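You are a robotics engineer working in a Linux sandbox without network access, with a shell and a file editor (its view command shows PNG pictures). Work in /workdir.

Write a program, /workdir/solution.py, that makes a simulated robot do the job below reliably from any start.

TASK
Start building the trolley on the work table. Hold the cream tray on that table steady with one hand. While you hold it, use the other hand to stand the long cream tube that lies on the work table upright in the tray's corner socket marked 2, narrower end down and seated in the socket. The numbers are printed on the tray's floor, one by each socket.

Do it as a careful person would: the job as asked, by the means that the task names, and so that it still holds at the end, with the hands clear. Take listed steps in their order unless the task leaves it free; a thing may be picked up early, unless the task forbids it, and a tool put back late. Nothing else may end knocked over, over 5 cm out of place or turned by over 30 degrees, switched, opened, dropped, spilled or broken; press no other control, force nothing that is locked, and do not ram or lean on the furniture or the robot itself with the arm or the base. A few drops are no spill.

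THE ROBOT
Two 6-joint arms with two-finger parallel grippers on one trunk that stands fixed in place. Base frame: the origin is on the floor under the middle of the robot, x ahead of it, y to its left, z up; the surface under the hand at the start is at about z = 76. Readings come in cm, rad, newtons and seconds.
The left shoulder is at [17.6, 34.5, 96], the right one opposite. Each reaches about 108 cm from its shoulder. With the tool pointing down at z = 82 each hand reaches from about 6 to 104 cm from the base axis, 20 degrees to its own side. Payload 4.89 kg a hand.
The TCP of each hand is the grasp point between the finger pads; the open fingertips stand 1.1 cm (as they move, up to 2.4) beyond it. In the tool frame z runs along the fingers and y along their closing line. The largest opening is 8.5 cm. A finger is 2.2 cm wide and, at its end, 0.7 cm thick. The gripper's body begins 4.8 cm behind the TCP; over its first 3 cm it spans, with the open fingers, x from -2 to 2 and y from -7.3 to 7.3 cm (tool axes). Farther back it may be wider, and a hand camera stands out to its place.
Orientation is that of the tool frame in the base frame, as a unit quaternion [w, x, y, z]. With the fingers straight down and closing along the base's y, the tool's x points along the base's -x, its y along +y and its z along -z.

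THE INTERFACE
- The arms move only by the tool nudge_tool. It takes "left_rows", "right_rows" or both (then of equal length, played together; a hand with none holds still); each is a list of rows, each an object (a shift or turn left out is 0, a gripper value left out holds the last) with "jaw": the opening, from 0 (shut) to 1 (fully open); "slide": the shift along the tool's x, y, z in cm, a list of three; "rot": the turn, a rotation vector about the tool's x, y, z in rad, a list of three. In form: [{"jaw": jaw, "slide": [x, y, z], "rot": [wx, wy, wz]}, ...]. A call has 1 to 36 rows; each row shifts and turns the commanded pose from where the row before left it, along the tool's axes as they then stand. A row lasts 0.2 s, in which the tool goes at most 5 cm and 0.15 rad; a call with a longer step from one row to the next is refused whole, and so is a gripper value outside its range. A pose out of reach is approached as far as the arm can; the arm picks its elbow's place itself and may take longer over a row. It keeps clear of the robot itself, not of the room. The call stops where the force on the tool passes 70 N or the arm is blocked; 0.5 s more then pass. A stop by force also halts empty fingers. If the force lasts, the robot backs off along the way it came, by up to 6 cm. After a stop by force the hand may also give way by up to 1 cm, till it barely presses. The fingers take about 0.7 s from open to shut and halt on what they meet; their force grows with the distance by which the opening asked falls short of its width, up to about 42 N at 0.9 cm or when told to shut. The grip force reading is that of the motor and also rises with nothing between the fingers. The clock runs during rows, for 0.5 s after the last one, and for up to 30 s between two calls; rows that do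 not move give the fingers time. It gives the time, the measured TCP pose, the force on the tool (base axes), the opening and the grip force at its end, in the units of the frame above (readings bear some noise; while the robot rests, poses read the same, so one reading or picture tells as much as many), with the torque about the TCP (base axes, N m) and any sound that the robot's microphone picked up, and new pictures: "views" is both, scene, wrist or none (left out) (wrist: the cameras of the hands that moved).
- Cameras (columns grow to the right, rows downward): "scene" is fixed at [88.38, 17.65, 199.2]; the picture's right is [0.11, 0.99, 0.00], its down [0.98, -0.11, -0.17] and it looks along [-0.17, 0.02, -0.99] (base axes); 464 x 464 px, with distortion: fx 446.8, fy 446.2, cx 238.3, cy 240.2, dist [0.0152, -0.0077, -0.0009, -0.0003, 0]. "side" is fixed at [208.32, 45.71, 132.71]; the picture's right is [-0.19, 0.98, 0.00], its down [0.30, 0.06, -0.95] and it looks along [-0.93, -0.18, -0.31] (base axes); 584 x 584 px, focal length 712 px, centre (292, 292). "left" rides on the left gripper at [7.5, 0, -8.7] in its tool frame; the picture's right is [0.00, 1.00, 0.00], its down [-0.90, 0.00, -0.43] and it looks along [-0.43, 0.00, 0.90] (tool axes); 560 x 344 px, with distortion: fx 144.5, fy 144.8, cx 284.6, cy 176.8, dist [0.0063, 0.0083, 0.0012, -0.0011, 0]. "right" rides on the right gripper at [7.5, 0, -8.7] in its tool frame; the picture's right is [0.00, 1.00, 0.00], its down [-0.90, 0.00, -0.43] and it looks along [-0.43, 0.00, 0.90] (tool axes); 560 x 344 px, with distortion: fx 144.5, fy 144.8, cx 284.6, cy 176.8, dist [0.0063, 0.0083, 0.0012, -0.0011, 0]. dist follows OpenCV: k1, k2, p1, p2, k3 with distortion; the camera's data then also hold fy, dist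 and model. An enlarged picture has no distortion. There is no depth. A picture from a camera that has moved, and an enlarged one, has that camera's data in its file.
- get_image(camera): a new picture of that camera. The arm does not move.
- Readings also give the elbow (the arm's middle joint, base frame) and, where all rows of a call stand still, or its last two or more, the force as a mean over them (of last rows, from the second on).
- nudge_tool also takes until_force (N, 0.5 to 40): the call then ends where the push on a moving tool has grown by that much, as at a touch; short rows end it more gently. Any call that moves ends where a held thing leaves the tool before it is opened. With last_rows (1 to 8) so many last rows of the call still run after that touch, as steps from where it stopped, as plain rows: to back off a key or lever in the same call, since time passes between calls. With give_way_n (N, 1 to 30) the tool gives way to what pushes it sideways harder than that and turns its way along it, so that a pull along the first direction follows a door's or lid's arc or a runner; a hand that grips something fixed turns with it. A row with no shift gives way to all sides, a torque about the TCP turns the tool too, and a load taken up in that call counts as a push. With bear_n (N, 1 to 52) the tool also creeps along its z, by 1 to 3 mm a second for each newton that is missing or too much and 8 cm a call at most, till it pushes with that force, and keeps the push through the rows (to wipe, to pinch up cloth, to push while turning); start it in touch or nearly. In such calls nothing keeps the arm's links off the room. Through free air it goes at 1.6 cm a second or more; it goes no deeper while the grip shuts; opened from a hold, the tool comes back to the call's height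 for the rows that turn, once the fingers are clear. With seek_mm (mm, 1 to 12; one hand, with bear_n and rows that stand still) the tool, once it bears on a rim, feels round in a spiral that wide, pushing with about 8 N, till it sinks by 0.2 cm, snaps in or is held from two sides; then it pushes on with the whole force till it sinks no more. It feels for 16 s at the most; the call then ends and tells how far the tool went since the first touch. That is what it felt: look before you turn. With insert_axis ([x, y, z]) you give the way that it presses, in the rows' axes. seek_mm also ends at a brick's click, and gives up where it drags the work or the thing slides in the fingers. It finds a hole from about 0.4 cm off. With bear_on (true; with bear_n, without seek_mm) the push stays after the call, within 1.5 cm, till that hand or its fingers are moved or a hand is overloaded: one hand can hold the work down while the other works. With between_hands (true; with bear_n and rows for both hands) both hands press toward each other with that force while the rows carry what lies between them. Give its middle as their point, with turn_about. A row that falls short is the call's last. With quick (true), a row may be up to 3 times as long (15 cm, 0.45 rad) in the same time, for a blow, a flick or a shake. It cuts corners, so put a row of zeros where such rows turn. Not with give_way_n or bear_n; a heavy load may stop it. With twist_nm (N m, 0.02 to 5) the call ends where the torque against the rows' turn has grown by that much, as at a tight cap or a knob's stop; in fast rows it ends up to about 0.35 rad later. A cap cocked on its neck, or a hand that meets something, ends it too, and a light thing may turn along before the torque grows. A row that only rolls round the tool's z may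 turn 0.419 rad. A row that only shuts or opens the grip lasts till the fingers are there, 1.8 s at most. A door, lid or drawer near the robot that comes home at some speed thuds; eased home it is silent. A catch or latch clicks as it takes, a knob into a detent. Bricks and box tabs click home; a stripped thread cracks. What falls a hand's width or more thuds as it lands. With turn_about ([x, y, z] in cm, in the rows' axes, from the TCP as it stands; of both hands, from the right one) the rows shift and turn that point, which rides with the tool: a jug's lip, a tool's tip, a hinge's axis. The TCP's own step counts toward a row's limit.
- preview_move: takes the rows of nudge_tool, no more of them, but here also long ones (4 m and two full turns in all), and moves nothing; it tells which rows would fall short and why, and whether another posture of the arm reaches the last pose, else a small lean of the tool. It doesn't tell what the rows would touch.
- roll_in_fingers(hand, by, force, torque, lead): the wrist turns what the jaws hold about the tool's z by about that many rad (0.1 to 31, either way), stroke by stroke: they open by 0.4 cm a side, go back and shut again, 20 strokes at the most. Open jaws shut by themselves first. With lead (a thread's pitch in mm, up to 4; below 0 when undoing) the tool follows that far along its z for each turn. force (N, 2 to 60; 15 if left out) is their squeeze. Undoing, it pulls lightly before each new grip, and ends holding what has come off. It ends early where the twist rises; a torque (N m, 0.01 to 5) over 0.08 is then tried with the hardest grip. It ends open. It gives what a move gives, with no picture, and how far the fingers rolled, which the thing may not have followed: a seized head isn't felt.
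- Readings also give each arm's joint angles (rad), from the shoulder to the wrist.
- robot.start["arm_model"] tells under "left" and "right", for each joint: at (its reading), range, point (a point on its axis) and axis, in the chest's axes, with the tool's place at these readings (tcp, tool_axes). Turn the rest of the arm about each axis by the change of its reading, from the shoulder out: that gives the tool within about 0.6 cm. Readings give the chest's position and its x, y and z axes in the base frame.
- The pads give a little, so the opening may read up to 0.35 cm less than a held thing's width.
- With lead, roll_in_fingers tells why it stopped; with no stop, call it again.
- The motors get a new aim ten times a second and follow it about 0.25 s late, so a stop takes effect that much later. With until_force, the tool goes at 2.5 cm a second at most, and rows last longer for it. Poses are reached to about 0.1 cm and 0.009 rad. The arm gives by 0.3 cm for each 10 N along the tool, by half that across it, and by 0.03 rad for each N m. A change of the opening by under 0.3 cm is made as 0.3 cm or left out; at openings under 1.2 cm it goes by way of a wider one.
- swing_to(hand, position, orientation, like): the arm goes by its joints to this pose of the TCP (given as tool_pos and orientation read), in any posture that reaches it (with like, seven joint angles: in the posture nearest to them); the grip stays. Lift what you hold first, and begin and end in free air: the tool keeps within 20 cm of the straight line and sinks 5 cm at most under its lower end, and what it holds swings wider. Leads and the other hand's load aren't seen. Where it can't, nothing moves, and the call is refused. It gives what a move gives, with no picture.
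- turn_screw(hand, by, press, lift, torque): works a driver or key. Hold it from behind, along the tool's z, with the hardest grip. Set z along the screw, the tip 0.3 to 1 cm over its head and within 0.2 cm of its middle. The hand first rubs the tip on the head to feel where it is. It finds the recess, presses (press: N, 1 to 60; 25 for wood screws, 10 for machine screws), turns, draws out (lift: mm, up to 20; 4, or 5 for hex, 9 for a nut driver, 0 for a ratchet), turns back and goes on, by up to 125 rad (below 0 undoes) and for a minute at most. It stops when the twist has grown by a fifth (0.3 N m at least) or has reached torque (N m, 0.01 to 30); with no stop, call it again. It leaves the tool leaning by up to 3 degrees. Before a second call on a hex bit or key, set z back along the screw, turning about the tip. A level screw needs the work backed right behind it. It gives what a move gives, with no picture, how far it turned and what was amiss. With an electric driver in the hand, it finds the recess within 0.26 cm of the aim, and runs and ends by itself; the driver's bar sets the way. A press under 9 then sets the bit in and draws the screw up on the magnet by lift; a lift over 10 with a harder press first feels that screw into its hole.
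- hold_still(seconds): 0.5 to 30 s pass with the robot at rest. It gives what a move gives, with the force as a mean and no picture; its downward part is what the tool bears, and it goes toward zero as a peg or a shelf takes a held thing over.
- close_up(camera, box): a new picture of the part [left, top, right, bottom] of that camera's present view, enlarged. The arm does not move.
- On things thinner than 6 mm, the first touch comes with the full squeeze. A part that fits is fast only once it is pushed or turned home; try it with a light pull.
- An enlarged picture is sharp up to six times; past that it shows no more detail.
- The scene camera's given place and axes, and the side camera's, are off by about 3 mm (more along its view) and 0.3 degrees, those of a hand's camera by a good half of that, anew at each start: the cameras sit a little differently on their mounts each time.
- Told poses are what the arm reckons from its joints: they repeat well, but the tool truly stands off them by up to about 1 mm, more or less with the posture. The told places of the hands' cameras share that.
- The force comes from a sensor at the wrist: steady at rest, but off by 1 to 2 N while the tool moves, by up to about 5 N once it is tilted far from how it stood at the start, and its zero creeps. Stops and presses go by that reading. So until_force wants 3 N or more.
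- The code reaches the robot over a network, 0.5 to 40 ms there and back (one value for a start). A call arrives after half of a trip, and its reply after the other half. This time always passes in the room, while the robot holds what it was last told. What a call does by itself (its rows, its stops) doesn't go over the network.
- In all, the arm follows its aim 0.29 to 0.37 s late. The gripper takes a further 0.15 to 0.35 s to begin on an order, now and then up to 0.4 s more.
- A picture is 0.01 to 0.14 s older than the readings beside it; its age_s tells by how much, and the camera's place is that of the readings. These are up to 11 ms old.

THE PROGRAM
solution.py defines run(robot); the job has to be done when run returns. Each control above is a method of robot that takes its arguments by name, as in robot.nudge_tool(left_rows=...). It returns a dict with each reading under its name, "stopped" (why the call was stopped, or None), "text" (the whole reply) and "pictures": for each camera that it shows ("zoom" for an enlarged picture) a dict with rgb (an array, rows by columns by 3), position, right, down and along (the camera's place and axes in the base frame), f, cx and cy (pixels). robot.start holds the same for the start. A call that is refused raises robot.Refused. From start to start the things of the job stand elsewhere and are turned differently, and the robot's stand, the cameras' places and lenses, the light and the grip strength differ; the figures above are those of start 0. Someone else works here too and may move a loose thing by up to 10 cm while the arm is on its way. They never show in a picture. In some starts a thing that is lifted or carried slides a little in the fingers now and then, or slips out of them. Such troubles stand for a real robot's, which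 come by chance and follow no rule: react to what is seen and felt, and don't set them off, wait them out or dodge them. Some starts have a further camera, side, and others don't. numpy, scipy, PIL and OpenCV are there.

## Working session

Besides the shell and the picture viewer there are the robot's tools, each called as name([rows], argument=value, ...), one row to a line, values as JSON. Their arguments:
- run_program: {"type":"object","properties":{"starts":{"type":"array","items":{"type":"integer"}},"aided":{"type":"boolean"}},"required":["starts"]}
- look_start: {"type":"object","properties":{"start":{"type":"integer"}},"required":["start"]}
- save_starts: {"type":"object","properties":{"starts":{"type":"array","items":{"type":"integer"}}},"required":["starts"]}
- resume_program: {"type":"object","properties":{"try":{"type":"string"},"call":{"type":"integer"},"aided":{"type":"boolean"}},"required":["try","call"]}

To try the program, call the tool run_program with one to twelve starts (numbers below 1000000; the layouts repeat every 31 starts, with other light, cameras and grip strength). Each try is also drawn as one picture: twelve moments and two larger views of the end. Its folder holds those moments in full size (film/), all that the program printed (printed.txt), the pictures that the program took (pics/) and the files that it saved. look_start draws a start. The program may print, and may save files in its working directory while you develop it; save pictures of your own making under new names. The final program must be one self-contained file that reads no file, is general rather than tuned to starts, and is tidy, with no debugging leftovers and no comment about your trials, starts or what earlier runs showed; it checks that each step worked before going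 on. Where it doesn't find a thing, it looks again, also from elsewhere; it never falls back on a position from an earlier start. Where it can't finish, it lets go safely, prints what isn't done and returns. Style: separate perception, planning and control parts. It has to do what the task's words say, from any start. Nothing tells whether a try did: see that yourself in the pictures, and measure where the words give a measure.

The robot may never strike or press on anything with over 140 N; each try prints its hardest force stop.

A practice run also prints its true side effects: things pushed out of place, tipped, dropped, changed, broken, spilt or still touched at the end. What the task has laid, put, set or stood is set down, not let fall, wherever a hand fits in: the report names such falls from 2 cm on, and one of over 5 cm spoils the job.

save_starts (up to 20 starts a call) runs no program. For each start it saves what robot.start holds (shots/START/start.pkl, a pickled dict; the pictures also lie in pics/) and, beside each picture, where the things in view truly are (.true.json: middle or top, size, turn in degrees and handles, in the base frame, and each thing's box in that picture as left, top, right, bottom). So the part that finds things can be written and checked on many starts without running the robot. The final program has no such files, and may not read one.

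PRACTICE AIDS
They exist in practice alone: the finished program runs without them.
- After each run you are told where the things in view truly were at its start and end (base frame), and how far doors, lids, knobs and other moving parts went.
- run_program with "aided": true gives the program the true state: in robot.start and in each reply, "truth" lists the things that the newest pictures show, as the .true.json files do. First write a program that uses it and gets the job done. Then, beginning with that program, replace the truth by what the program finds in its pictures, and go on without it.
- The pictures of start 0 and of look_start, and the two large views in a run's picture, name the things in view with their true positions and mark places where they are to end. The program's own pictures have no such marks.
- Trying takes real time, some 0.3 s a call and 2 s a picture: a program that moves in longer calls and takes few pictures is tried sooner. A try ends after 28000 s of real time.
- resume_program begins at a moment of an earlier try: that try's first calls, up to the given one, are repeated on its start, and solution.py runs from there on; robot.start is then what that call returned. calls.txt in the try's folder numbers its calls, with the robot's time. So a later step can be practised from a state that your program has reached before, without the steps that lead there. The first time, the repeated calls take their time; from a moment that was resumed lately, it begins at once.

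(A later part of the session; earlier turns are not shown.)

run_program(starts=[644,645,646,647,648,649,650,70211,183457,402913,655001,918273])

```text
start 644: the program ran to its end; ended at 165 s after 71 calls; force stops 0; side effects: none; picture: runs/065_start644/film.png
truly, at the start (base frame, cm): base tray middle [84.3, 30.2, 78.3], turned 18.0 degrees; trolley post middle [75.2, -15.1, 77.7], turned -124.0 degrees; base tray socket number 2 top [107.8, 11.6, 78.5], turned 18.0 degrees
truly, at the end (base frame, cm): base tray middle [84.3, 30.0, 78.3], turned 17.0 degrees; trolley post middle [107.5, 11.1, 95.5], turned 83.0 degrees; base tray socket number 2 top [107.5, 11.1, 78.5], turned 17.0 degrees
Trouble: the tube is no longer where it was seen.
The tube stands seated in socket 2.

start 645: the program ran to its end; ended at 191 s after 95 calls; force stops 0; side effects: none; picture: runs/065_start645/film.png
truly, at the start (base frame, cm): base tray middle [69.3, 21.5, 78.3], turned 111.0 degrees; trolley post middle [50.2, -30.1, 77.7], turned -124.0 degrees; base tray socket number 2 top [86.7, 45.9, 78.5], turned 111.0 degrees
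truly, at the end (base frame, cm): base tray middle [69.1, 21.3, 78.3], turned 111.0 degrees; trolley post middle [86.5, 45.7, 95.5], turned -68.0 degrees; base tray socket number 2 top [86.5, 45.7, 78.5], turned 111.0 degrees
Trouble: the left hand didn't arrive: stopped in row 11 (left hand): the held thing left the tool; the commanded pose is now the measured one.
Trouble: the left hand was stopped: stopped in row 6 (left hand): the held thing left the tool; the commanded pose is now the measured one.
The tube stands seated in socket 2.

start 646: the program ran to its end; ended at 109 s after 56 calls; force stops 0; side effects: none; picture: runs/065_start646/film.png
truly, at the start (base frame, cm): base tray middle [83.3, 32.8, 78.3], turned -77.0 degrees; trolley post middle [70.2, -10.1, 77.7], turned -124.0 degrees; base tray socket number 2 top [62.6, 11.1, 78.5], turned -77.0 degrees
truly, at the end (base frame, cm): base tray middle [83.2, 33.0, 78.3], turned -77.0 degrees; trolley post middle [62.5, 11.4, 95.5], turned 26.0 degrees; base tray socket number 2 top [62.5, 11.4, 78.5], turned -77.0 degrees
The tube stands seated in socket 2.

start 647: the program ran to its end; ended at 246 s after 118 calls; force stops 0; side effects: none; picture: runs/065_start647/film.png
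truly, at the start (base frame, cm): base tray middle [89.9, 30.2, 78.3], turned -155.0 degrees; trolley post middle [80.2, -15.1, 77.7], turned -124.0 degrees; base tray socket number 2 top [64.4, 46.0, 78.5], turned -155.0 degrees
truly, at the end (base frame, cm): base tray middle [89.7, 30.0, 78.3], turned -156.0 degrees; trolley post middle [64.4, 46.0, 95.5], turned -77.0 degrees; base tray socket number 2 top [64.4, 46.0, 78.5], turned -156.0 degrees
Trouble: the right hand was stopped: stopped in row 7 (right hand): the held thing left the tool; the commanded pose is now the measured one.
Trouble: the right hand didn't arrive: stopped in row 11 (right hand): the held thing left the tool; the commanded pose is now the measured one.
Trouble: the left hand was stopped: stopped in row 7 (left hand): the held thing left the tool; the commanded pose is now the measured one.
Trouble: the left hand didn't arrive: stopped in row 22 (left hand): the held thing left the tool; the commanded pose is now the measured one.
The tube stands seated in socket 2.

start 648: the program ran to its end; ended at 474 s after 221 calls; force stops 0; side effects: none; picture: runs/065_start648/film.png
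truly, at the start (base frame, cm): base tray middle [90.1, 29.5, 78.3], turned -53.0 degrees; trolley post middle [75.2, -15.1, 77.7], turned -124.0 degrees; base tray socket number 2 top [79.9, 1.3, 78.5], turned -53.0 degrees
truly, at the end (base frame, cm): base tray middle [90.0, 29.5, 78.3], turned -54.0 degrees; trolley post middle [79.7, 1.4, 95.5], turned -71.0 degrees; base tray socket number 2 top [79.7, 1.4, 78.5], turned -54.0 degrees
Trouble: the tube is no longer where it was seen.
Trouble: the tube has slid too far in the right hand.
Trouble: the right hand didn't arrive: stopped in row 11 (right hand): the held thing left the tool; the commanded pose is now the measured one.
Trouble: the left hand was stopped: stopped in row 5 (left hand): the held thing left the tool; the commanded pose is now the measured one.
Trouble: the left hand was stopped: stopped in row 6 (left hand): the held thing left the tool; the commanded pose is now the measured one.
Trouble: the left hand didn't arrive: stopped in row 10 (left hand): the held thing left the tool; the commanded pose is now the measured one.
Trouble: the right hand didn't arrive: stopped in row 10 (right hand): the held thing left the tool; the commanded pose is now the measured one.
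Trouble: the right hand was stopped: stopped in row 6 (right hand): the held thing left the tool; the commanded pose is now the measured one.
Trouble: the right hand was stopped: stopped in row 7 (right hand): the held thing left the tool; the commanded pose is now the measured one.
Trouble: the right hand didn't arrive: stopped in row 10 (right hand): the held thing left the tool; the commanded pose is now the measured one.
The tube stands seated in socket 2.

start 649: the program ran to its end; ended at 135 s after 59 calls; force stops 0; side effects: none; picture: runs/065_start649/film.png
truly, at the start (base frame, cm): base tray middle [75.2, 5.1, 78.3], turned 89.0 degrees; trolley post middle [50.2, -30.1, 77.7], turned -124.0 degrees; base tray socket number 2 top [100.6, 21.0, 78.5], turned 89.0 degrees
truly, at the end (base frame, cm): base tray middle [75.2, 5.1, 78.3], turned 89.0 degrees; trolley post middle [100.5, 21.0, 95.5], turned -32.0 degrees; base tray socket number 2 top [100.5, 21.0, 78.5], turned 89.0 degrees
The tube stands seated in socket 2.

start 650: the program ran to its end; ended at 141 s after 60 calls; force stops 0; side effects: none; picture: runs/065_start650/film.png
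truly, at the start (base frame, cm): base tray middle [84.8, 27.1, 78.3], turned 135.0 degrees; trolley post middle [75.2, -20.1, 77.7], turned -124.0 degrees; base tray socket number 2 top [90.7, 56.5, 78.5], turned 135.0 degrees
truly, at the end (base frame, cm): base tray middle [84.7, 27.1, 78.3], turned 135.0 degrees; trolley post middle [90.5, 56.5, 95.5], turned 1.0 degrees; base tray socket number 2 top [90.5, 56.5, 78.5], turned 135.0 degrees
The tube stands seated in socket 2.

start 70211: the program ran to its end; ended at 304 s after 164 calls; force stops 0; side effects: none; picture: runs/065_start70211/film.png
truly, at the start (base frame, cm): base tray middle [89.9, 30.2, 78.3], turned -155.0 degrees; trolley post middle [80.2, -15.1, 77.7], turned -124.0 degrees; base tray socket number 2 top [64.4, 46.0, 78.5], turned -155.0 degrees
truly, at the end (base frame, cm): base tray middle [89.7, 30.1, 78.3], turned -155.0 degrees; trolley post middle [64.3, 46.0, 95.5], turned 173.0 degrees; base tray socket number 2 top [64.3, 46.0, 78.5], turned -155.0 degrees
Trouble: the right hand didn't arrive: stopped in row 5 (right hand): the held thing left the tool; the commanded pose is now the measured one.
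Trouble: the right hand was stopped: stopped in row 6 (right hand): the held thing left the tool; the commanded pose is now the measured one.
Trouble: the right hand didn't arrive: stopped in row 8 (right hand): the held thing left the tool; the commanded pose is now the measured one.
Trouble: the left hand didn't arrive: stopped in row 7 (left hand): the held thing left the tool; the commanded pose is now the measured one.
Trouble: the left hand didn't arrive: stopped in row 10 (left hand): the held thing left the tool; the commanded pose is now the measured one.
The tube stands seated in socket 2.

start 183457: the program ran to its end; ended at 138 s after 60 calls; force stops 0; side effects: none; picture: runs/065_start183457/film.png
truly, at the start (base frame, cm): base tray middle [84.8, 27.1, 78.3], turned 135.0 degrees; trolley post middle [75.2, -20.1, 77.7], turned -124.0 degrees; base tray socket number 2 top [90.7, 56.5, 78.5], turned 135.0 degrees
truly, at the end (base frame, cm): base tray middle [84.6, 26.9, 78.3], turned 135.0 degrees; trolley post middle [90.4, 56.3, 95.5], turned 0.0 degrees; base tray socket number 2 top [90.4, 56.3, 78.5], turned 135.0 degrees
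The tube stands seated in socket 2.

start 402913: the program ran to its end; ended at 167 s after 68 calls; force stops 0; side effects: none; picture: runs/065_start402913/film.png
truly, at the start (base frame, cm): base tray middle [79.3, 36.5, 78.3], turned 41.0 degrees; trolley post middle [75.2, -15.1, 77.7], turned -124.0 degrees; base tray socket number 2 top [108.2, 28.6, 78.5], turned 41.0 degrees
truly, at the end (base frame, cm): base tray middle [79.3, 36.2, 78.3], turned 42.0 degrees; trolley post middle [108.3, 28.5, 95.5], turned -161.0 degrees; base tray socket number 2 top [108.3, 28.5, 78.5], turned 42.0 degrees
Trouble: the tube is no longer where it was seen.
The tube stands seated in socket 2.

start 655001: the program ran to its end; ended at 273 s after 123 calls; force stops 0; side effects: none; picture: runs/065_start655001/film.png
truly, at the start (base frame, cm): base tray middle [79.3, 32.5, 78.3], turned 163.0 degrees; trolley post middle [80.2, -20.1, 77.7], turned -124.0 degrees; base tray socket number 2 top [70.7, 61.2, 78.5], turned 163.0 degrees
truly, at the end (base frame, cm): base tray middle [79.0, 32.2, 78.3], turned 164.0 degrees; trolley post middle [70.1, 60.8, 95.5], turned 126.0 degrees; base tray socket number 2 top [70.1, 60.8, 78.5], turned 164.0 degrees
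Trouble: the tube is no longer where it was seen.
Trouble: the right hand didn't arrive: stopped in row 16 (right hand): the held thing left the tool; the commanded pose is now the measured one.
Trouble: the left hand was stopped: stopped in row 7 (left hand): the held thing left the tool; the commanded pose is now the measured one.
Trouble: the left hand didn't arrive: stopped in row 12 (left hand): the held thing left the tool; the commanded pose is now the measured one.
Trouble: the left hand didn't arrive: stopped in row 10 (left hand): the held thing left the tool; the commanded pose is now the measured one.
The tube stands seated in socket 2.

start 918273: the program ran to its end; ended at 202 s after 87 calls; force stops 0; side effects: none; picture: runs/065_start918273/film.png
truly, at the start (base frame, cm): base tray middle [87.6, 34.6, 78.3], turned 145.0 degrees; trolley post middle [75.2, -15.1, 77.7], turned -124.0 degrees; base tray socket number 2 top [88.4, 64.5, 78.5], turned 145.0 degrees
truly, at the end (base frame, cm): base tray middle [87.5, 34.5, 78.3], turned 145.0 degrees; trolley post middle [88.2, 64.5, 95.5], turned -27.0 degrees; base tray socket number 2 top [88.2, 64.5, 78.5], turned 145.0 degrees
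Trouble: the tube's tip isn't seen from the left hand.
Trouble: the left hand didn't arrive: stopped in row 26 (left hand): the held thing left the tool; the commanded pose is now the measured one.
The tube stands seated in socket 2.
```

View /workdir/runs/065_start650/film.png

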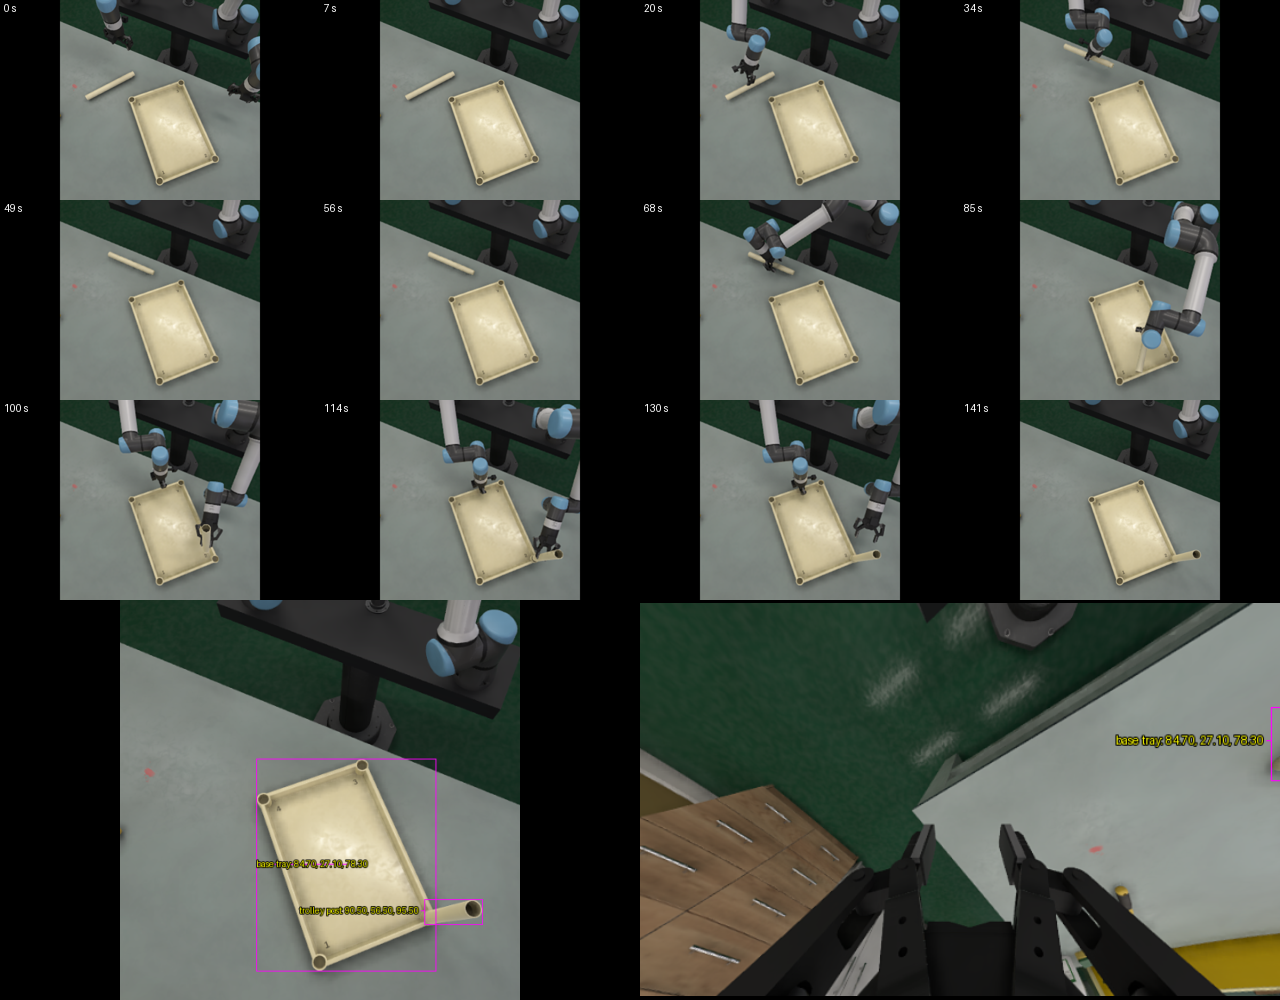

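```bash
cd /workdir; md5sum solution.py runs/06[345]_*/solution.py | cut -c1-32 | sort | uniq -c; grep -c 'held thing left' runs/06[345]_*/printed.txt | awk -F: '{n++; s+=$2; if($2>0)k++} END {print n" tries, "k" with slips, "s" slips"}'; cat runs/06[345]_*/printed.txt | grep -v 'held thing left' | sort | uniq -c; grep -l 'jaws read' runs/06[345]_*/printed.txt
```

```text
     37 820a2a5b3e455a100f36f97a5c5540ed
36 tries, 18 with slips, 73 slips
     36 The tube stands seated in socket 2.
      1 Trouble: the left jaws read 2.6 cm, not the tube's width.
      1 Trouble: the left jaws read 2.8 cm, not the tube's width.
      1 Trouble: the tube has slid too far in the right hand.
     13 Trouble: the tube is no longer where it was seen.
      3 Trouble: the tube's tip isn't seen from the left hand.
runs/064_start634/printed.txt
runs/064_start637/printed.txt
```

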